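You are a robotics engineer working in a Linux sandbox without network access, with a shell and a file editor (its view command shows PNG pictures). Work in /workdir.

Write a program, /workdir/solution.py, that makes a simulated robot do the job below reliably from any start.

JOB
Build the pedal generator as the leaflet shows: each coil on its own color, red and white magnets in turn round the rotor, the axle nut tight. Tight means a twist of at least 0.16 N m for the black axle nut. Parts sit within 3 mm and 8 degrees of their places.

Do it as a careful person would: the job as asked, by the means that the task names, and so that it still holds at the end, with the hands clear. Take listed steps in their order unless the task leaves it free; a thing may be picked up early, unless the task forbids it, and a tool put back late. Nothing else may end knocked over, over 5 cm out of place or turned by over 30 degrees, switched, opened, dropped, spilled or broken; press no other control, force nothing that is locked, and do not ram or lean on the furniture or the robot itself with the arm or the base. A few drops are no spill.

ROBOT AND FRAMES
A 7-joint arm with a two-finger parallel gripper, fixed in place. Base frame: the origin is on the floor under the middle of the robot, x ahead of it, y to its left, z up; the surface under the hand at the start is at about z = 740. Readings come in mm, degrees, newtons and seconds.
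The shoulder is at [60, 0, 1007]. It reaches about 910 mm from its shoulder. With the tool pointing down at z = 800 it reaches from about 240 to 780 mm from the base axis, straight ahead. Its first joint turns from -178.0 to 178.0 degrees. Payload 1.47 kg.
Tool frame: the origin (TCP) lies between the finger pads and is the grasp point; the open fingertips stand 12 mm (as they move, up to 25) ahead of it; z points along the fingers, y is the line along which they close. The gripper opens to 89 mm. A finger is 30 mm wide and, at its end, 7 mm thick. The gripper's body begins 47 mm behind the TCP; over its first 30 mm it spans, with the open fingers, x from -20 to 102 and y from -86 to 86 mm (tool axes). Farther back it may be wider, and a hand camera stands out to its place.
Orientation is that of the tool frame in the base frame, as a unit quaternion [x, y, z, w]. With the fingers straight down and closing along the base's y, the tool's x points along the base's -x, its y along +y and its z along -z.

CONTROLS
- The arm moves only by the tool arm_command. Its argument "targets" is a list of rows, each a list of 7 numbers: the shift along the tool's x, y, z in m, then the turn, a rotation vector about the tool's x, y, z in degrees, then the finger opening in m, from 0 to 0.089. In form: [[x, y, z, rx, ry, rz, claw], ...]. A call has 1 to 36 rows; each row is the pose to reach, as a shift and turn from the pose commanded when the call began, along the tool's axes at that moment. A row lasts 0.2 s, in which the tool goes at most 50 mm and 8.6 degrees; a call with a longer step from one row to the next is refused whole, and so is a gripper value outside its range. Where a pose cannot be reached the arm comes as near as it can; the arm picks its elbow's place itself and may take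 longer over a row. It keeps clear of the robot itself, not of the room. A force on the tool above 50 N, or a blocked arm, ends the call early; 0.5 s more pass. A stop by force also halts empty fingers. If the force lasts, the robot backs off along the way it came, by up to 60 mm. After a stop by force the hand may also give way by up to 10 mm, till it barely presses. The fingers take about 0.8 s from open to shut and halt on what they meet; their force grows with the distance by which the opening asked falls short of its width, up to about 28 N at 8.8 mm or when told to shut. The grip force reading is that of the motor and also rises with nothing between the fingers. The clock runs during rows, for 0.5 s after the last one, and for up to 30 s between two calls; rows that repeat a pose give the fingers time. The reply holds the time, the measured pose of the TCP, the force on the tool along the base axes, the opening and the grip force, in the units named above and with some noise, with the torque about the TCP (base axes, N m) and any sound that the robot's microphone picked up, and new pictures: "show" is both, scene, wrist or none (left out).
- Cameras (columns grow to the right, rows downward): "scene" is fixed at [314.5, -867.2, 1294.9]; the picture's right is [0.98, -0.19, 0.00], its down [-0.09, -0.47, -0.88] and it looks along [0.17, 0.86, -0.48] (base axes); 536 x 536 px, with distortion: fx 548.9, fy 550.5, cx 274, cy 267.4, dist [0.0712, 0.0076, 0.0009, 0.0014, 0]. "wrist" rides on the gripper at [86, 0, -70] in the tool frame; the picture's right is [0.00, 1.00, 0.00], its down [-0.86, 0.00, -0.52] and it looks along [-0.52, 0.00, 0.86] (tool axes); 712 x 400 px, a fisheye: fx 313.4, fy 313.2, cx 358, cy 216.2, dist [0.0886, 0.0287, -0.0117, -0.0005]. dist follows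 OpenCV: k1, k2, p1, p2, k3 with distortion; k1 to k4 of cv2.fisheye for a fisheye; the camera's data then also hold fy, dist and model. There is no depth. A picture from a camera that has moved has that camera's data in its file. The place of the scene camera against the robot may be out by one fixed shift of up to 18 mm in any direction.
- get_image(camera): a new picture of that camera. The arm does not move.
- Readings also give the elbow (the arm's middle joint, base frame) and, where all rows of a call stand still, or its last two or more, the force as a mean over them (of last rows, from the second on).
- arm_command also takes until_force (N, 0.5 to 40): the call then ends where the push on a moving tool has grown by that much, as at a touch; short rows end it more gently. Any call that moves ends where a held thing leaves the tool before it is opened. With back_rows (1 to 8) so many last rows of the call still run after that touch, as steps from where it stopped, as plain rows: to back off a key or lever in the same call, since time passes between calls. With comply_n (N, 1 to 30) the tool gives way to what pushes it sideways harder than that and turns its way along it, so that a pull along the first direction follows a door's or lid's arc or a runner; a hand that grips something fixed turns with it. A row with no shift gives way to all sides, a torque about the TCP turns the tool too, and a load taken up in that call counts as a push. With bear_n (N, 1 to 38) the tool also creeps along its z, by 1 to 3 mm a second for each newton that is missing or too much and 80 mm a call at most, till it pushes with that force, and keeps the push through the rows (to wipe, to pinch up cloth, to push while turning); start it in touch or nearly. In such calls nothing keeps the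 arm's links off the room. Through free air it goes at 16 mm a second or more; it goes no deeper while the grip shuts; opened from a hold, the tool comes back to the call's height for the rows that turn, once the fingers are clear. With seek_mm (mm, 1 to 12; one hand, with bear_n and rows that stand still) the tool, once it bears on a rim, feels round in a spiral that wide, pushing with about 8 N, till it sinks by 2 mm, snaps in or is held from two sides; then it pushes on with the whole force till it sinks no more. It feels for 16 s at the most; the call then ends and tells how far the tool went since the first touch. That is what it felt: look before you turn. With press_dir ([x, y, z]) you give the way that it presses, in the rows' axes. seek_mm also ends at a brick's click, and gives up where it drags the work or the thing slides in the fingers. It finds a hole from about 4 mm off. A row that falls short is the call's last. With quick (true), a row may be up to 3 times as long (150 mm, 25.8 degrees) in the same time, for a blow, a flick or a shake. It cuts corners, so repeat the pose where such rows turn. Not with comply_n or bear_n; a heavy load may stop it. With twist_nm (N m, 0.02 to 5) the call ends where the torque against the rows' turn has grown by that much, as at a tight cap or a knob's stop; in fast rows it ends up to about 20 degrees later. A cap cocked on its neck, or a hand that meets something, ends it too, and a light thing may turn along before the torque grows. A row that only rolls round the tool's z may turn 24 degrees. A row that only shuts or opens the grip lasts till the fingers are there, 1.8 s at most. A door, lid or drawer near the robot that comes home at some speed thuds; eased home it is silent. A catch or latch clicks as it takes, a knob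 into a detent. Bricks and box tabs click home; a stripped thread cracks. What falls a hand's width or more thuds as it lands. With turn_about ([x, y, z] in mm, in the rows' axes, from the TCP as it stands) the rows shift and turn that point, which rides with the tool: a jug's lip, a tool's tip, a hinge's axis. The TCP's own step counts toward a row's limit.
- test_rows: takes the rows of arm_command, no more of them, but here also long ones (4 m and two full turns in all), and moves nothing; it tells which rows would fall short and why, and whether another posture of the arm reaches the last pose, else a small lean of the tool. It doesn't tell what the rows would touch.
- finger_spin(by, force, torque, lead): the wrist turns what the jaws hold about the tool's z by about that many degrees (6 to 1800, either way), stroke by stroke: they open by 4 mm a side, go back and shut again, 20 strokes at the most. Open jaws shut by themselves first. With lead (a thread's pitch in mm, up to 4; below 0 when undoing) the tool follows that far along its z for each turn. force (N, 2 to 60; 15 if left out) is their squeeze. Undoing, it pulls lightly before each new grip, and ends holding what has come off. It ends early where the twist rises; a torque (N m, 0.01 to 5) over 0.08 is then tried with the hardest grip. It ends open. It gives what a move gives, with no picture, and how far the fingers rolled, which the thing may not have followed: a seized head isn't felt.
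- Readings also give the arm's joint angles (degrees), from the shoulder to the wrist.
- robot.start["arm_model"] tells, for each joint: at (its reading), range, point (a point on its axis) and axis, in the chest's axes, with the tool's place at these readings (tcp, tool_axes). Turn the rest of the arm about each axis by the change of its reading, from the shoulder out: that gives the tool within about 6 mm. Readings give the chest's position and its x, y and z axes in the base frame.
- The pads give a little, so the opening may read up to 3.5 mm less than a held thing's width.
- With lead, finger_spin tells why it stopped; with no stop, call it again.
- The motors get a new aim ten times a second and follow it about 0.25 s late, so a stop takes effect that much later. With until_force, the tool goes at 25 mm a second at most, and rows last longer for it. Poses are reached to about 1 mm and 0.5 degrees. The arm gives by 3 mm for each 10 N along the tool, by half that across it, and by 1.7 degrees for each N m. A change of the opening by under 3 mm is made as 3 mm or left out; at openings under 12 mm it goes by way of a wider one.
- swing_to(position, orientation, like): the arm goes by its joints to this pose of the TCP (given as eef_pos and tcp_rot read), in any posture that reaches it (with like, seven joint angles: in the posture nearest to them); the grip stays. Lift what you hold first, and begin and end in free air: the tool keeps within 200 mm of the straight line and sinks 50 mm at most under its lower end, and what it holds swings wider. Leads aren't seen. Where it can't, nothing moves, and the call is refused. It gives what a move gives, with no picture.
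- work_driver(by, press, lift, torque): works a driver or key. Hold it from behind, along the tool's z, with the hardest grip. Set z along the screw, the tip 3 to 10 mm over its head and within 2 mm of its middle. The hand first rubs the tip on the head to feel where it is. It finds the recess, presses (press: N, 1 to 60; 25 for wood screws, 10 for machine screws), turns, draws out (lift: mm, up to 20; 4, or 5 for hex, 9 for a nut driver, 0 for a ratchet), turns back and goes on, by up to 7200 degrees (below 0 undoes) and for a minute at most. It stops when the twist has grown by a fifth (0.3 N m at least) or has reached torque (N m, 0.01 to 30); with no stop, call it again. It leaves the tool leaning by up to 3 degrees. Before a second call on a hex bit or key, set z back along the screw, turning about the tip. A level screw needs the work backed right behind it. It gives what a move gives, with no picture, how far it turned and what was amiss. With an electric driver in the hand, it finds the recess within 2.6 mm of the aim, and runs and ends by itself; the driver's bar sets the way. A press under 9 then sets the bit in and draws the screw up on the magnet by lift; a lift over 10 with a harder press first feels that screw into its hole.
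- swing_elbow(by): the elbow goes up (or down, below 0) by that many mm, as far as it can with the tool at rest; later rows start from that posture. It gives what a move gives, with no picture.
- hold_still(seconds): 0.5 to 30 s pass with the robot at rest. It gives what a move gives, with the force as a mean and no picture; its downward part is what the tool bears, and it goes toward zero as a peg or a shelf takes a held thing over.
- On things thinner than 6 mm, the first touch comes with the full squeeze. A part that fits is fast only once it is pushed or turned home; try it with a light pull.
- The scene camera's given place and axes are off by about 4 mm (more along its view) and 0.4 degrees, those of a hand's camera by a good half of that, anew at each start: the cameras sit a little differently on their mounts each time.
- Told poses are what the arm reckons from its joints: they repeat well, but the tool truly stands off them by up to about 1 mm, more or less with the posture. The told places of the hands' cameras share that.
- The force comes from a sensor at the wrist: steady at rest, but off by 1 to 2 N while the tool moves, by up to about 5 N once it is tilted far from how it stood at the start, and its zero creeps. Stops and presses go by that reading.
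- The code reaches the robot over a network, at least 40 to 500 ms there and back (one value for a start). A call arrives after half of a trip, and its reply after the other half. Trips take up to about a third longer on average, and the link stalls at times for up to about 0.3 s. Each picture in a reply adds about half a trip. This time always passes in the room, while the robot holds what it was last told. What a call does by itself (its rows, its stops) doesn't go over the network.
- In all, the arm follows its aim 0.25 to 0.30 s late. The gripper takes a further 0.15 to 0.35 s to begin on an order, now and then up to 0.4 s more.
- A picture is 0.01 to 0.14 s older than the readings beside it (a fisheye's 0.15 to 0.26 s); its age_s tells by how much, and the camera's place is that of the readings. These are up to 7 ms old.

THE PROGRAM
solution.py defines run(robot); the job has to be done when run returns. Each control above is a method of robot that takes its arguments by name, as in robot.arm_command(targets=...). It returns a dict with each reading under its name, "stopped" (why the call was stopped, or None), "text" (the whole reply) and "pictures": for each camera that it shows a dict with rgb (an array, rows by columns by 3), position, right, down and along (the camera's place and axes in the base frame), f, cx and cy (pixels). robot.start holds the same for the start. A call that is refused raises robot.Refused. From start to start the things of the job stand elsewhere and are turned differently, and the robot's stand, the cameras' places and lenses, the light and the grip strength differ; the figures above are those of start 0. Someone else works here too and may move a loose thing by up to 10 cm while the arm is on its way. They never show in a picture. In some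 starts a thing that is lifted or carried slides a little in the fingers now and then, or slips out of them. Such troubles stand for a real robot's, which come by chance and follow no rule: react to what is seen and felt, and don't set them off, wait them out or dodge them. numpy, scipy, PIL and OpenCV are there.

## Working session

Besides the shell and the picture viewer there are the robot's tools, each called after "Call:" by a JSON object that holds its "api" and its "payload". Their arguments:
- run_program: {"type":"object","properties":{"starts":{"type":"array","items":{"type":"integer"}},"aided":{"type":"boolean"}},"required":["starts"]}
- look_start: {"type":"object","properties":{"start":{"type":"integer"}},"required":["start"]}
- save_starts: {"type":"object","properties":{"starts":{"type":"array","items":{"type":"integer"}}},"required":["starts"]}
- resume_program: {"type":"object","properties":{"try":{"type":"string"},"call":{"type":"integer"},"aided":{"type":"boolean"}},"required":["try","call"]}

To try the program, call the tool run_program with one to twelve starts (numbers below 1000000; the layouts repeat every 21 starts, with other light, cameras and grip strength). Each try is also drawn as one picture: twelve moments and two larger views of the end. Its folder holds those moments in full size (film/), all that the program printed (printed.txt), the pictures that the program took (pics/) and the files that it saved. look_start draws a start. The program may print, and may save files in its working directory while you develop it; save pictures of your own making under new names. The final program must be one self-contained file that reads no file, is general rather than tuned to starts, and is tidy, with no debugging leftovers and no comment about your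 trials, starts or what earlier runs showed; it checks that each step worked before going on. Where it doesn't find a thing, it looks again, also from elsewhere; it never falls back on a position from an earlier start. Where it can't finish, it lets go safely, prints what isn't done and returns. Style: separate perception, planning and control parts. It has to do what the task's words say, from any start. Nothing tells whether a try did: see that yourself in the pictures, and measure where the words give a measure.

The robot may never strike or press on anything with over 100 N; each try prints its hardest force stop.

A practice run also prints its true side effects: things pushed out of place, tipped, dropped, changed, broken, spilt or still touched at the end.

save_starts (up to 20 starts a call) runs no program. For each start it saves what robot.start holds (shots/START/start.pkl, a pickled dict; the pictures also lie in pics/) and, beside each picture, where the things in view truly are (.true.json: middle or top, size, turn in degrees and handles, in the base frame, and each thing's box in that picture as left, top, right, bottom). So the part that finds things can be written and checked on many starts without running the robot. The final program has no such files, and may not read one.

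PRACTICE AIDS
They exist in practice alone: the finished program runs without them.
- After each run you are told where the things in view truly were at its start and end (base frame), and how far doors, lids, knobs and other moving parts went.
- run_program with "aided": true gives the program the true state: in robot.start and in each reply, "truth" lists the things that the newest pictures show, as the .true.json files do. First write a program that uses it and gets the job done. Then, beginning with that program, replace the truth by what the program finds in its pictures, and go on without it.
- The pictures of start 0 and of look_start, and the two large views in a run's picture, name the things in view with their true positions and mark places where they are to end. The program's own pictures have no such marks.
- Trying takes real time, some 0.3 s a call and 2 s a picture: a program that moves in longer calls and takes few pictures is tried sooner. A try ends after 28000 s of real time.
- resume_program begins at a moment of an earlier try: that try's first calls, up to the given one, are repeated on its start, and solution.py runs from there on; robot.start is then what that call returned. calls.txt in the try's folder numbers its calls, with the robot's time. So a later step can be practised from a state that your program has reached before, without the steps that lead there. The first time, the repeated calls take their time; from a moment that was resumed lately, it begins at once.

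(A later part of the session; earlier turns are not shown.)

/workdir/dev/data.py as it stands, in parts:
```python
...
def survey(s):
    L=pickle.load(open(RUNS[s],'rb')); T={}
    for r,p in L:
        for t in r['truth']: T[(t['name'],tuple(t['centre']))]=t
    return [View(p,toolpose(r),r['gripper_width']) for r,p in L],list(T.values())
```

View /tmp/a.png

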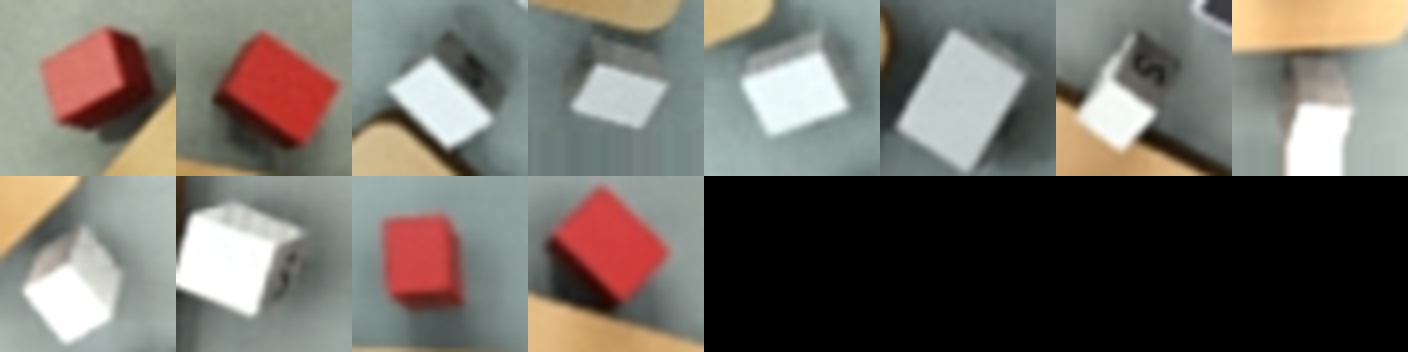

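```bash
cd /workdir; ls; ls dev; cat dev/geo.py
```

```text
dev
pics
runs
shots
solution.py
start0
arm.py
cal0.pkl
cam.py
data.py
e1.py
e2.py
e3.py
geo.py
kin.py
log0.pkl
meas.py
meas2.py
meas3.py
meas4.py
mot.py
shp.py
t1.py
t2.py
vw.py
import numpy as np
import cv2
from scipy.spatial.transform import Rotation

UP = np.array([0.0, 0.0, 1.0])


def frame(origin=(0, 0, 0), axes=None):
    """A rigid pose as a 4 x 4 matrix."""
    pose = np.eye(4)
    pose[:3, 3] = origin
    if axes is not None:
        pose[:3, :3] = axes
    return pose


def turn(axis, degrees):
    """A pure rotation about 'x', 'y', 'z' or a unit vector."""
    axis = np.eye(3)["xyz".index(axis)] if isinstance(axis, str) else np.asarray(axis)
    return frame(axes=cv2.Rodrigues(axis * np.radians(degrees))[0])


def shift(x=0.0, y=0.0, z=0.0):
    return frame((x, y, z))


def invert(pose):
    return frame(-pose[:3, :3].T @ pose[:3, 3], pose[:3, :3].T)


def carry(pose, points):
    return np.asarray(points) @ pose[:3, :3].T + pose[:3, 3]


def unit(v):
    return v / (np.linalg.norm(v, axis=-1, keepdims=True) + 1e-12)


def nudge(pose, step):
    """The pose shifted by step[:3] and turned about its own origin by step[3:] (radians)."""
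    return frame(pose[:3, 3] + step[:3], cv2.Rodrigues(np.asarray(step[3:], float))[0] @ pose[:3, :3])


def difference(pose, other):
    """The step that nudges `other` onto `pose`."""
    return np.r_[pose[:3, 3] - other[:3, 3], Rotation.from_matrix(pose[:3, :3] @ other[:3, :3].T).as_rotvec()]


def angle_between(a, b):
    return np.degrees(np.arccos(np.clip(unit(a) @ unit(b), -1, 1)))


def azimuth(v):
    return np.degrees(np.arctan2(v[1], v[0]))


def wrap(degrees, period=360):
    return (degrees + period / 2) % period - period / 2


class Solid:
    """A box, or a cylinder along its z, given by its pose and half sizes."""

    def __init__(self, pose, half, round_=False):
        self.pose, self.half, self.round = pose, np.asarray(half, float), round_

    def moved(self, pose):
        return Solid(pose @ self.pose, self.half, self.round)

    def local(self, points):
        return (points - self.pose[:3, 3]) @ self.pose[:3, :3]

    def distance(self, points):
        q = np.abs(self.local(points))
        if self.round:
            q = np.stack([np.hypot(q[..., 0], q[..., 1]), q[..., 2]], -1) - self.half[1:]
        else:
            q = q - self.half
        return np.linalg.norm(np.maximum(q, 0), axis=-1) + np.minimum(q.max(-1), 0)

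    def hides(self, points, eye, margin):
        """Which of the points this solid, grown by the margin, hides from the eye."""
        start = self.local(points)
        way = self.local(eye) - start + 1e-9
        half = np.maximum(self.half + margin, 0.01)
        a, b = (-half - start) / way, (half - start) / way
        enter, leave = np.minimum(a, b).max(-1), np.maximum(a, b).min(-1)
        if self.round:
            square = (way[..., :2] ** 2).sum(-1)
            middle = -(start[..., :2] * way[..., :2]).sum(-1) / square
            root = np.sqrt(np.maximum(middle ** 2 - ((start[..., :2] ** 2).sum(-1) - half[0] ** 2) / square, 0))
            enter, leave = np.maximum(enter, middle - root), np.minimum(leave, middle + root)
        return np.maximum(enter, 0) < np.minimum(leave, 1)


def box(low, high):
    low, high = np.array(low, float), np.array(high, float)
    return Solid(frame((low + high) / 2), np.abs(high - low) / 2)


def cylinder(radius, z0, z1, x=0.0, y=0.0):
    return Solid(shift(x, y, (z0 + z1) / 2), (radius, radius, abs(z1 - z0) / 2), True)


def regular_polygon(corners, radius, phase=0.0):
    angles = np.radians(phase) + np.arange(corners) * 2 * np.pi / corners
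    return radius * np.stack([np.cos(angles), np.sin(angles)], 1)


def hexagon(across_flats):
    """A hexagon with corners on the x axis and flats facing along y."""
    return regular_polygon(6, across_flats / np.sqrt(3))


def rectangle(length, width, x=0.0, bearing=0.0):
    corners = np.array([[1, 1], [-1, 1], [-1, -1], [1, -1]]) * (length / 2, width / 2) + (x, 0)
    return corners @ turn("z", bearing)[:2, :2].T
```

```bash
cd /workdir/dev; cat shp.py vw.py arm.py e3.py data.py
```

```text
class Shape:
    """A part's solids, and its edges as samples: point, tangent and the normals of the two faces that meet there."""

    def __init__(self, spacing=2.5):
        self.spacing = spacing
        self.edges = np.zeros((0, 4, 3))
        self.solids, self.barrels = [], []

    def add_edges(self, *columns):
        self.edges = np.vstack([self.edges, np.stack(np.broadcast_arrays(*columns), 1)])

    def circle(self, radius, z, face=UP, rim=False, at=(0, 0)):
        """A circle on a flat face, or (rim) between that face and a barrel, or (no face) painted on a barrel."""
        count = int(np.clip(2 * np.pi * round(radius) / self.spacing, 16, 72))
        out = np.c_[regular_polygon(count, 1), np.zeros(count)]
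        first = out if face is None else face
        self.add_edges(out * radius + (*at, z), np.cross(UP, out), first, out if rim else first)

    def line(self, start, end, face, other):
        count = max(3, int(round(np.linalg.norm(end - start)) / self.spacing))
        along = np.linspace(0, 1, count + 2)[1:-1, None]
        self.add_edges(start + along * (end - start), unit(end - start), face, other)

    def outline(self, corners, z, face=UP, rim=False):
        corners = np.c_[corners, np.full(len(corners), z)]
        for start, end in zip(corners, np.roll(corners, -1, 0)):
            self.line(start, end, face, unit(np.cross(end - start, UP)) if rim else face)

    def barrel(self, radius, z0, z1, at=(0, 0), top=True, foot=True):
        self.solids.append(cylinder(radius, z0, z1, *at))
        self.barrels.append((np.array([*at, 0.0]), radius, z0, z1))
        if top:
            self.circle(radius, z1, UP, True, at)
        if foot:
            self.circle(radius, z0, -UP, True, at)

    def prism(self, corners, z0, z1, foot=True):
        self.outline(corners, z1, UP, True)
        if foot:
            self.outline(corners, z0, -UP, True)
        flat = np.c_[corners, np.zeros(len(corners))]
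        sides = unit(np.cross(np.roll(flat, -1, 0) - flat, UP))
        for corner, side, other in zip(flat, sides, np.roll(sides, 1, 0)):
            self.line(corner + z0 * UP, corner + z1 * UP, side, other)

    def visible(self, eye):
        """Points and tangents of the edges and barrel outlines that an eye (in the shape's frame) sees."""
        sight = unit(eye - self.edges[:, 0])
        facing = np.maximum((self.edges[:, 2] * sight).sum(1), (self.edges[:, 3] * sight).sum(1))
        points, tangents = [self.edges[facing > 0.17, 0]], [self.edges[facing > 0.17, 1]]
        for centre, radius, z0, z1 in self.barrels:
            away = np.hypot(*(eye - centre)[:2])
            if away > max(1.5 * radius, 0.3 * abs(eye[2] - z1)):
                heights = np.linspace(z0, z1, int((z1 - z0) / self.spacing) + 2)[1:-1, None]
                for side in (-1, 1):
                    angle = np.arctan2(*(eye - centre)[1::-1]) + side * np.arccos(radius / away)
                    points.append(centre + radius * np.array([np.cos(angle), np.sin(angle), 0]) + heights * UP)
                    tangents.append(np.tile(UP, (len(heights), 1)))
        points, tangents = np.vstack(points), np.vstack(tangents)
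        if len(self.solids) > 1:
            seen = ~np.any([solid.hides(points, eye, -0.4) for solid in self.solids], 0)
            points, tangents = points[seen], tangents[seen]
        return points, tangents
def fingertip(opening):
    """How far the fingertips stand ahead of the TCP; the fingers swing on links of 55 mm."""
    return np.sqrt(55.0 ** 2 - (opening / 2 - 9.0) ** 2) - 30.0


def finger_solids(opening):
    tip, inner, solids = fingertip(opening), opening / 2, []
    for side in (-1, 1):
        solids += [box((-15.5, side * inner, tip - 16), (15.5, side * (inner + 7), tip)),
                   box((-15.5, side * inner, tip - 62), (15.5, side * (inner + 13), tip - 15)),
                   box((-16, side * inner, tip - 85), (16, side * (inner + 22), tip - 40)),
                   box((-8, side * inner, tip - 100), (8, side * (inner + 42), tip - 52))]
    return solids


class View:
    """One picture of the wrist camera, with the lens model and the hand that stands in its way."""

    def __init__(self, picture, tool, opening):
        self.rgb = np.asarray(picture["rgb"])
        self.image = cv2.GaussianBlur(self.rgb.astype(np.float32), (0, 0), 0.7)
        self.focal = np.array([picture["f"], picture["fy"]])
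        self.centre = np.array([picture["cx"], picture["cy"]])
        self.lens = np.asarray(picture["dist"], float)
        axes = Rotation.from_matrix(np.array([picture[k] for k in ("right", "down", "along")]).T).as_matrix()
        self.told = frame(picture["position"], axes)
        self.told_tool, self.opening = tool, opening
        self.remount(np.eye(4))

    def remount(self, correction):
        """Applies a correction of the camera's seat on the hand."""
        self.pose = self.told @ correction
        self.eye = self.pose[:3, 3]
        self.fingers = [solid.moved(self.told_tool) for solid in finger_solids(self.opening)]

    def bend(self, angle):
        a2, k = angle * angle, self.lens
        return angle * (1 + a2 * (k[0] + a2 * (k[1] + a2 * (k[2] + a2 * k[3]))))

    def project(self, points):
        q = (points - self.eye) @ self.pose[:3, :3]
        off = np.hypot(q[..., 0], q[..., 1]) + 1e-9
        angle = np.minimum(np.arctan2(off, q[..., 2]), 1.4)
        return q[..., :2] * (self.bend(angle) / off)[..., None] * self.focal + self.centre

    def rays(self, pixels):
        q = (np.asarray(pixels, float) - self.centre) / self.focal
        bent = np.linalg.norm(q, axis=-1, keepdims=True) + 1e-9
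        table = np.linspace(0, 1.4, 400)
        angle = np.interp(bent, self.bend(table), table)
        return np.concatenate([q / bent * np.sin(angle), np.cos(angle)], -1) @ self.pose[:3, :3].T

    def on_level(self, pixels, z):
        rays = self.rays(pixels)
        return self.eye + rays * (z - self.eye[2]) / np.minimum(rays[..., 2:], -1e-3)

    def shows(self, points, blockers=()):
        pixels = self.project(points)
        seen = np.all((pixels > 3) & (pixels < np.array(self.rgb.shape[1::-1]) - 4), -1)
        seen &= np.linalg.norm((pixels - self.centre) / self.focal, axis=-1) < 1.15
        for solid in (*self.fingers, *blockers):
            seen &= ~solid.hides(points, self.eye, 1.2)
        return seen

    def sample(self, image, pixels):
        flat = pixels.reshape(len(pixels), -1, 2).astype(np.float32)
        values = cv2.remap(image, flat, None, cv2.INTER_LINEAR, borderMode=cv2.BORDER_REPLICATE)
        return values.reshape(pixels.shape[:-1] + image.shape[2:])

    def outline(self, shape, pose, blockers=()):
        """The shape's visible edge samples: their points (shape's frame), pixels and normals in the picture."""
        points, tangents = shape.visible(carry(invert(pose), self.eye))
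        seen = self.shows(carry(pose, points), blockers)
        points, tangents = points[seen], tangents[seen]
        pixels = self.project(carry(pose, points))
        along = unit(self.project(carry(pose, points + 0.2 * tangents)) - pixels)
        return points, pixels, along[:, ::-1] * (1, -1)

    def find_edges(self, pixels, normals, reach):
        """For each sample, the offset along its normal to the likeliest edge within reach, and its strength."""
        steps = np.arange(-np.ceil(2 * reach) - 2, np.ceil(2 * reach) + 3) / 2
        grid = pixels[:, None, None] + normals[:, None, None] * steps[:, None, None] \
            + (normals[:, ::-1] * (1, -1))[:, None, None] * np.array([-1.2, 0, 1.2])[:, None]
        profile = self.sample(self.image, grid).mean(2)
        slope = np.linalg.norm(profile[:, 2:] - profile[:, :-2], axis=-1)
        before, here, after = slope[:, :-2], slope[:, 1:-1], slope[:, 2:]
        strength = here / (here + 10) * ((here >= before) & (here > after))
        best = np.argmax(strength * np.exp(-(steps[2:-2] / reach) ** 2), 1)
        pick = np.arange(len(best)), best
        fine = (after - before)[pick] / np.maximum(4 * (2 * here - before - after)[pick], 1e-3)
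        return steps[2:-2][best] + np.clip(fine, -0.25, 0.25), strength[pick]
CAMERA_SEAT = np.array([86.0, 0.0, -70.5])
CAMERA_AXIS = np.array([-0.517, 0.0, 0.856])


def hand_axes(bearing, lean=0.0):
    """Fingers down, the camera on the side of this bearing; a positive lean tips the fingers that way."""
    return turn("z", bearing) @ turn("x", 180) @ turn("y", lean)


class Kinematics:
    """The arm's joints, to tell in advance which poses it reaches and in what posture."""

    def __init__(self, start):
        model, chest = start["arm_model"], np.array(start["chest position"], float)
        self.rest, self.limits = np.radians(model["at"]), np.radians(model["range"])
        self.points, self.axes = np.array(model["point"]) + chest, unit(np.array(model["axis"], float))
        self.tcp = np.array(model["tcp"]) + chest
        self.tool = Rotation.from_matrix(np.array(model["tool_axes"]).T).as_matrix()
        self.shoulder = self.points[0]

    def forward(self, joints):
        rotation, offset = np.tile(np.eye(3), (len(joints), 1, 1)), np.zeros((len(joints), 3))
        points, axes = [], []
        for point, axis, angle in zip(self.points, self.axes, (joints - self.rest).T):
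            points.append(rotation @ point + offset)
            axes.append(rotation @ axis)
            rotation = rotation @ Rotation.from_rotvec(np.outer(angle, axis)).as_matrix()
            offset = points[-1] - rotation @ point
        return rotation @ self.tcp + offset, rotation @ self.tool, np.stack(points, 1), np.stack(axes, 1)

    def solve(self, poses):
        """Elbow-up postures for the poses: joint angles (degrees), whether each is reached, and the joints' places."""
        poses = np.reshape(poses, (-1, 4, 4))
        goal, goal_axes = poses[:, :3, 3], poses[:, :3, :3]
        wrist = goal - 250 * goal_axes[:, :, 2] - self.shoulder
        joints = np.tile(np.radians([0.0, 10, 0, 90, 0, 80, 0]), (len(poses), 1))
        joints[:, 0] = np.arctan2(wrist[:, 1], wrist[:, 0])
        rest = self.forward(joints)[1].transpose(0, 2, 1) @ goal_axes
        joints[:, 6] = np.arctan2(rest[:, 1, 0] - rest[:, 0, 1], rest[:, 0, 0] + rest[:, 1, 1])
        low, high = (self.limits[:6] + np.radians([8, -8])).T
        low[3], high[3] = np.radians([30, 162])
        for _ in range(25):
            tcp, tool, points, axes = self.forward(joints)
            error = np.hstack([(goal - tcp) / 300, Rotation.from_matrix(goal_axes @ tool.transpose(0, 2, 1)).as_rotvec()])
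            jacobian = np.concatenate([np.cross(axes, tcp[:, None] - points) / 300, axes], 2)
            jacobian[:, 2] = 0
            step = (jacobian @ np.linalg.solve(jacobian.transpose(0, 2, 1) @ jacobian + 1e-3 * np.eye(6), error[..., None]))[..., 0]
            joints += step * np.minimum(1, 0.4 / (np.abs(step).max(1, keepdims=True) + 1e-9))
            joints[:, :6] = np.clip(joints[:, :6], low, high)
        return wrap(np.degrees(joints)), np.linalg.norm(error, axis=1) < 0.003, points


def swing_and_twist(start, end, near=0.0):
    """The turn between two poses as a tilt (rotation vector) and a roll about the tool's z (degrees, nearest to `near`)."""
    axis = np.cross(start[:3, 2], end[:3, 2])
    tilt = unit(axis) * np.radians(angle_between(start[:3, 2], end[:3, 2]))
    rest = (cv2.Rodrigues(tilt)[0] @ start[:3, :3]).T @ end[:3, :3]
    return tilt, near + wrap(azimuth(rest[:, 0]) - near)


def glide(start, end, stride=45.0, roll_near=0.0):
    """Poses on the straight way from start to end, each within one row's reach of the last."""
    tilt, roll = swing_and_twist(start, end, roll_near)
    way, lean = end[:3, 3] - start[:3, 3], np.degrees(np.linalg.norm(tilt))
    count = int(max(1, np.ceil(np.linalg.norm(way) / stride), np.ceil(lean / 7)))
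    room = np.sqrt((8.2 * count) ** 2 - lean ** 2)
    spins = int(np.ceil(max(abs(roll) - room, 0) / 23))
    apart = np.sign(roll) * min(abs(roll), 23 * spins)

    def at(share, rolled):
        return nudge(start, np.r_[way, tilt] * share) @ turn("z", (roll - apart) * share + rolled)

    half = count // 2
    return ([at(k / count, 0) for k in range(1, half + 1)]
            + [at(half / count, apart * k / spins) for k in range(1, spins + 1)]
            + [at(k / count, apart) for k in range(half + 1, count + 1)])
import pickle,time
def run(robot):
    kin=Kinematics(robot.start); st={'r':robot.start}; log=[]
    def pose(): r=st['r']; return frame(r['eef_pos'],Rotation.from_quat(r['tcp_rot']).as_matrix())
    def go(T):
        q=kin.solve(T)[0][0]; j=st['r']['joint angles']; a=pose()
        near=q[6]-(kin.solve(a)[0][0][6] if 0 else j[6])-(q[0]-j[0]-j[2]*np.cos(np.radians(j[1])))
        P=glide(a,T,roll_near=near)+[T]*2; t=time.time()
        while P:
            a=pose(); rows=[]
            for p in P[:36]:
                d=invert(a)@p; rows.append([*map(float,d[:3,3]/1000),*map(float,Rotation.from_matrix(d[:3,:3]).as_rotvec(degrees=True)),.089])
            P=P[36:]; r=st['r']=robot.arm_command(targets=rows,show='none' if P else 'wrist')
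        if np.abs(difference(pose(),T)[:3]).max()>2 or r['stopped']: print(len(rows),r['time_s'],'%.1f'%(time.time()-t),round(near),np.round(q),r['joint angles'],np.round(difference(pose(),T)*[1,1,1,57,57,57],1),r['stopped'])
        log.append((dict(r,pictures=None),r['pictures']['wrist']))
    S=np.array([t['centre'] for t in robot.start['truth'] if t['name']=='stator plate'][0]); S[2]=740
    az=azimuth(S-kin.shoulder); F=frame(S)@turn('z',az); side=-1 if robot.start['joint angles'][6]>0 else 1
    for u,v,h,b,l in [(-110,70,260,145,-5),(-150,240,290,115,24),(90,320,290,70,22),(100,90,280,25,12),(60,-60,270,-25,28),(90,-320,290,-70,22),(-150,-240,290,-115,24),(-110,-70,260,-145,-5)]:
        R=F@shift(u,v*side,h)@hand_axes(b*side,l)@frame(-CAMERA_SEAT)
        C=np.array([frame(-k*unit((R[:3,3]-kin.shoulder)*[1,1,0]))@R for k in range(0,260,20)]+[frame(k*unit((R[:3,3]-kin.shoulder)*[1,1,0]))@R for k in range(20,200,20)])
        ok=kin.solve(C)[1]; go(C[np.argmax(ok)])
    pickle.dump(log,open('log.pkl','wb'))
import pickle,glob,sys,time
for f in ('geo','shp','vw'): exec(open(f'/workdir/dev/{f}.py').read())
np.set_printoptions(suppress=True,precision=2,linewidth=170)
def toolpose(r): return frame(r['eef_pos'],Rotation.from_quat(r['tcp_rot']).as_matrix())
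RUNS={int(p.split('start')[1].split('/')[0]):p for p in sorted(glob.glob('/workdir/runs/00[67]_*/log.pkl'))}
def survey(s):
    L=pickle.load(open(RUNS[s],'rb')); T={}
    for r,p in L:
        for t in r['truth']: T[(t['name'],tuple(t['centre']))]=t
    return [View(p,toolpose(r),r['gripper_width']) for r,p in L],list(T.values())
```

```bash
cd /workdir/dev; cat t1.py t2.py; ls ../runs; cat ../shots/0/*.true.json | head -c 3000; ls ../shots/0 ../shots/0/*; cat meas4.py | head -60
```

```text
from data import *
out=[]
for s in (7,12,23,25,26,27,30,32):
    vs,T=survey(s); S=np.array(T[0]['centre']); az=azimuth(S-[60,0,0])
    u,v=np.meshgrid(np.arange(400,-360,-2.),np.arange(600,-600,-2.),indexing='ij'); P=carry(shift(*S[:2],744)@turn('z',az),np.stack([u,v,0*u],-1))
    st=[]
    for w in vs:
        im=w.sample(w.image,w.project(P)); ok=w.shows(P); 
        sat=(im.max(-1)-im.min(-1))/(im.max(-1)+1); m=ok&(sat<.3)&(im.max(-1)>60)&(u<180)&(np.abs(v)<450); t=np.median(im[m],0); print(t,end=' ')
        im=im/t*[150,165,160]; im[~ok]=np.nan; st.append(im)
    print(); out.append(np.nan_to_num(np.nanmedian(st,0)).clip(0,255).astype('u1'))
cv2.imwrite('/tmp/a.png',np.vstack([np.hstack(out[i:i+3]) for i in (0,3)]+[np.hstack(out[6:]+[out[0]*0])])[...,::-1])
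from data import *
cols={}
crops=[]
for s in RUNS:
    vs,T=survey(s)
    for w in vs:
        im=w.image; sat=(im.max(-1)-im.min(-1))/(im.max(-1)+1); m=(sat<.25)&(im[...,1]>70)&(im[...,1]>1.025*(im[...,0]+im[...,2])/2)
        t=np.median(im[m],0); n=im/t*[.56,.61,.59]; hsv=cv2.cvtColor(n.astype('f4'),cv2.COLOR_RGB2HSV)
        for th in T[1:]:
            c=np.array(th['centre'],float)
            if w.shows(c[None]+[[0,0,0],[12,0,0],[-12,0,0],[0,12,0],[0,-12,0]]).all() and np.linalg.norm(w.eye-c)<380:
                r=4.5 if 'magnet' in th['name'] else 9
                if 'rotor' in th['name']: r=30; c[2]-=15
                P=c+np.c_[regular_polygon(12,r),np.zeros(12)]
                cols.setdefault(th['name'],[]).append(w.sample(hsv,w.project(P)))
                if th['tilt']>60 and 'magnet' in th['name']: crops.append(cv2.resize(cv2.getRectSubPix(w.rgb,(44,44),tuple(w.project(c))),(176,176),interpolation=cv2.INTER_CUBIC))
        a=hsv[::7,::7].reshape(-1,3); cols.setdefault('wood',[]).append(a[(a[:,0]>20)&(a[:,0]<60)&(a[:,1]>.25)&(a[:,2]>.5)])
for k,v in cols.items():
    v=np.vstack(v); v[:,0]=np.where(v[:,0]>330,v[:,0]-360,v[:,0]); print(k.ljust(18),*[np.percentile(v[:,i],[3,20,50,80,97]) for i in range(3)])
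crops+=[crops[0]*0]*(-len(crops)%8)
cv2.imwrite('/tmp/a.png',np.vstack([np.hstack(crops[i:i+8]) for i in range(0,len(crops),8)])[...,::-1])
002_start7
004_start0
005_start0
006_start12
006_start7
007_start22
007_start23
007_start24
007_start25
007_start26
007_start27
007_start29
007_start30
007_start31
007_start32
../shots/0/start.pkl

../shots/0:
pics
start.pkl

../shots/0/pics:
000_scene.json
000_scene.png
000_scene.true.json
000_wrist.json
000_wrist.png
000_wrist.true.json
from meas3 import *
rows=[]
def go(tag,make,par,pose,w=50,**k):
    sh,po=pfit(V[tag],make,par,pose,**k); r=[draw(v,sh,po,w,330) for v in V[tag]][:4]; rows.append(np.hstack(r+[0*r[0]]*(4-len(r))))
R=(3,2,1.5,1.5,1)
v=V['bearing'][0]; c=v.project(np.array([493,89,745.])); p=v.on_level(c+(np.array([182,126])-200)/4,749)
go('bearing',coil,[13,6.5,9],frame(p))
go('rotor',rotor,[62,11,32,41,6,46,23,15,0],shift(621.7,301.2,758.7)@turn('z',-118),130,reaches=R)
go('sleeve',coil,[11,6.5,22],shift(698.9,185.5,770),reaches=R)
go('pulley',pulley,[27,33,16],shift(665.4,-155,764)@turn('z',-2.5),75,reaches=R)
go('stator',st2,[0,148,3.6,22,3,95],shift(549.4,-14.65,753.45)@turn('z',-90.1),130,reaches=R,free=(0,1,2,5))
def rect(v,at,zr,w=14,s=9):
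    d=unit(np.cross(UP,v.eye-[*at,0])); u,z=np.meshgrid(np.arange(-w,w,1/s),np.arange(zr[1],zr[0],-1/s))
    im=v.sample(v.rgb,v.project(u[...,None]*d+z[...,None]*UP+[*at,0])); im=(255*(im/255.)**.7).astype('u1')
    for g in range(-10,11,5): im[::3,int((g+w)*s)]=[255,0,0]
    for g in range(zr[0]+5,zr[1],5): y=int((zr[1]-g)*s); im[y,::3]=[255,0,0]; cv2.putText(im,str(g),(2,y-2),0,.35,(0,0,255))
    return im
al=[v for t in V for v in V[t]]
def best(at,z,n):
    p=np.array([*at,z]); c=[v for v in al if v.shows(p[None]+[[0,0,0],[0,0,-15]]).all()]
    return sorted(c,key=lambda v:-np.hypot(*(v.eye-p)[:2])/np.linalg.norm(v.eye-p)**2)[:n]
A=np.hstack([rect(v,(549.4,-14.65),(805,855)) for v in best((549.4,-14.65),848,6)])
B=np.hstack([rect(v,(549.4,31.35),(745,785)) for v in best((549.4,31.35),770,3)]+[rect(v,(549.4,-60.65),(745,785)) for v in best((549.4,-60.65),770,3)])
cv2.imwrite('/tmp/b.png',np.vstack([A,B])[...,::-1]);cv2.imwrite('/tmp/a.png',np.vstack([rows[1],rows[4]])[...,::-1])cat: '../shots/0/*.true.json': No such file or directory
```

View /workdir/start0/pics/000_scene.png

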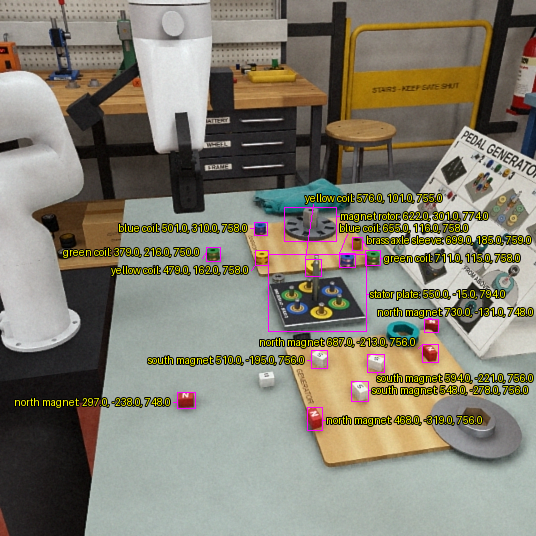

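```bash
cd /workdir/dev; cat meas3.py | head -50; cat meas2.py | head -40; python3 - <<'E'
from data import *
vs,T=survey(26)
im=np.vstack([np.hstack([v.rgb for v in vs[i:i+2]]) for i in (0,2,4)])
cv2.imwrite('/tmp/a.png',im[...,::-1])
E
```

```text
from meas import *
from scipy.spatial import cKDTree
x=pickle.load(open('cal0.pkl','rb'))
for t in V:
    for v in V[t]: v.remount(nudge(np.eye(4),np.r_[x[6:9],np.radians(x[9:12])]))
def pfit(vs,make,par,pose,free=(0,1,2,3,4,5),reaches=(8,6,4,3,2,1.5,1.5)):
    par=np.array(par,float); free=list(free)
    def un(y):
        s=np.zeros(6); s[free]=y[:len(free)]; s[3:]/=30; return make(*(par+y[len(free):])),nudge(pose,s)
    y=np.zeros(len(free)+len(par))
    for reach in reaches:
        sh,po=un(y); M=[]
        for v in vs:
            P,px,n=v.outline(sh,po); d,w=v.find_edges(px,n,reach); M.append((v,px,px+n*d[:,None],w))
        def res(y):
            sh,po=un(y); out=[]
            for v,px0,t,w in M:
                P,px,n=v.outline(sh,po); i=cKDTree(px).query(px0)[1]; out.append(((px[i]-t)*n[i]).sum(1)*w)
            return np.concatenate(out+[y*.05])
        for it in range(3):
            r=res(y); J=np.stack([np.clip((res(y+e*.002)-r)/.002,-6,6) for e in np.eye(len(y))],1); W=1/(1+(r/(reach/3))**2)
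            y=y-np.linalg.solve(J.T@(J*W[:,None]),J.T@(W*r))
    sh,po=un(y); print(make.__name__,par+y[len(free):],'pos',po[:3,3],'ax',po[:3,2],'yaw %.1f'%azimuth(po[:3,0]),'res %.2f'%np.median(np.abs(r))); return sh,po
def coil(R,r,h):
    s=Shape(); s.barrel(R,-h,0); s.circle(r,0); return s
def coil2(R,r,h,a,b,c,d):
    s=coil(R,r,h)
    for z in (a,b,c,d): s.circle(R,-z,None)
    return s
def mag(a,b,h):
    s=Shape(); s.prism(rectangle(a,b),-h,0); return s
def pulley(R,af,h):
    s=Shape(); s.barrel(R,-h,0); s.outline(hexagon(af),0); return s
def cover(R,Rc,af,h):
    s=Shape(); s.barrel(R,-2,0,foot=False); s.barrel(Rc,0,h,foot=False); s.outline(hexagon(af),h); return s
def rotor(R,t,af,h,r,pr,pl,pw,ph):
    s=Shape(); s.barrel(R,-t,0); s.prism(hexagon(af),0,h,foot=False); s.solids.append(cylinder(af/2+1,0,h)); s.circle(r,h)
    for k in range(8): s.outline(rectangle(pl,pw,pr,45*k+ph),0)
    return s
def st2(z,a,r1,h1,r2,h2):
    s=Shape(); s.outline(rectangle(a,a),0)
    for at in regular_polygon(6,46): s.circle(19.6,0,at=at); s.circle(r1,h1,at=at)
    s.circle(r2,h2); s.solids=[cylinder(6,0,85)]+[cylinder(4,0,h1-1,*at) for at in regular_polygon(6,46)]
    return s
if __name__=='__main__':
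  rows=[]
  def go(tag,make,par,pose,w=50,**k):
    sh,po=pfit(V[tag],make,par,pose,**k); r=[draw(v,sh,po,w,330) for v in V[tag]][:4]; rows.append(np.hstack(r+[0*r[0]]*(4-len(r))))
  go('coil',coil2,[15,5.5,20,3,7,13,17],shift(379,216,760))
  go('mag',mag,[22,14,17],shift(297,-238,757)@turn('z',-7))
from meas import *
vs=[v for t in V for v in V[t] if t!='fing']+V['fing'][:1]
pose=shift(549.4,-14.7)@turn('z',-89.7)
vs=[v for v in vs if len(v.outline(stator(753,47,20),pose)[0])>130]; print(len(vs))
f0=vs[0].focal.copy(); c0=vs[0].centre.copy(); l0=vs[0].lens.copy()
for mode in (0,1):
    def setx(x):
        for v in vs:
            v.remount(nudge(np.eye(4),np.r_[x[6:9],np.radians(x[9:12])])); v.focal=f0*(1+x[12]/100*mode); v.centre=c0+x[13:15]*mode; v.lens=l0+np.r_[x[15]/100*mode,0,0,0]
        return shift(x[0],x[1])@turn('z',x[2]),x[3],x[4],x[5]
    x=np.r_[549.4,-14.7,-89.7,753,47,20,np.zeros(10)]
    for reach in (4,3,2,1.5,1.5):
        pose,z,R,r=setx(x); M=[]
        for v in vs:
            P,px,n=v.outline(stator(z,R,r),pose); d,w=v.find_edges(px,n,reach)
            C=regular_polygon(6,1); C=C[np.argmax(P[:,:2]@C.T,1)]; M.append((v,C,(P[:,:2]-C*R)/r,px+n*d[:,None],n,w))
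        def res(x):
            pose,z,R,r=setx(x)
            return np.concatenate([((v.project(carry(pose,np.c_[C*R+U*r,np.full(len(C),z)]))-t)*n).sum(1)*w for v,C,U,t,n,w in M]+[x[6:9]*.05,x[12:]*.01])
        o=least_squares(res,x,loss='cauchy',f_scale=reach/4); x=o.x
    print(x,np.median(np.abs(o.fun)))
    pose,z,R,r=setx(x)
    if mode==0:
      pickle.dump(x,open('cal0.pkl','wb'))
      for v,C,U,t,n,w in M:
        o=least_squares(lambda y:((v.project(carry(pose,np.c_[C*R+U*r,np.full(len(C),z)])+[*y,0])-t)*n).sum(1)*w,np.zeros(2),loss='cauchy',f_scale=.4); print('  ',o.x,np.round(np.median(np.abs(o.fun)),2),v.project(pose[:3,3]+[0,0,750]).round(),round(np.linalg.norm(v.eye-[550,-15,750])))
```

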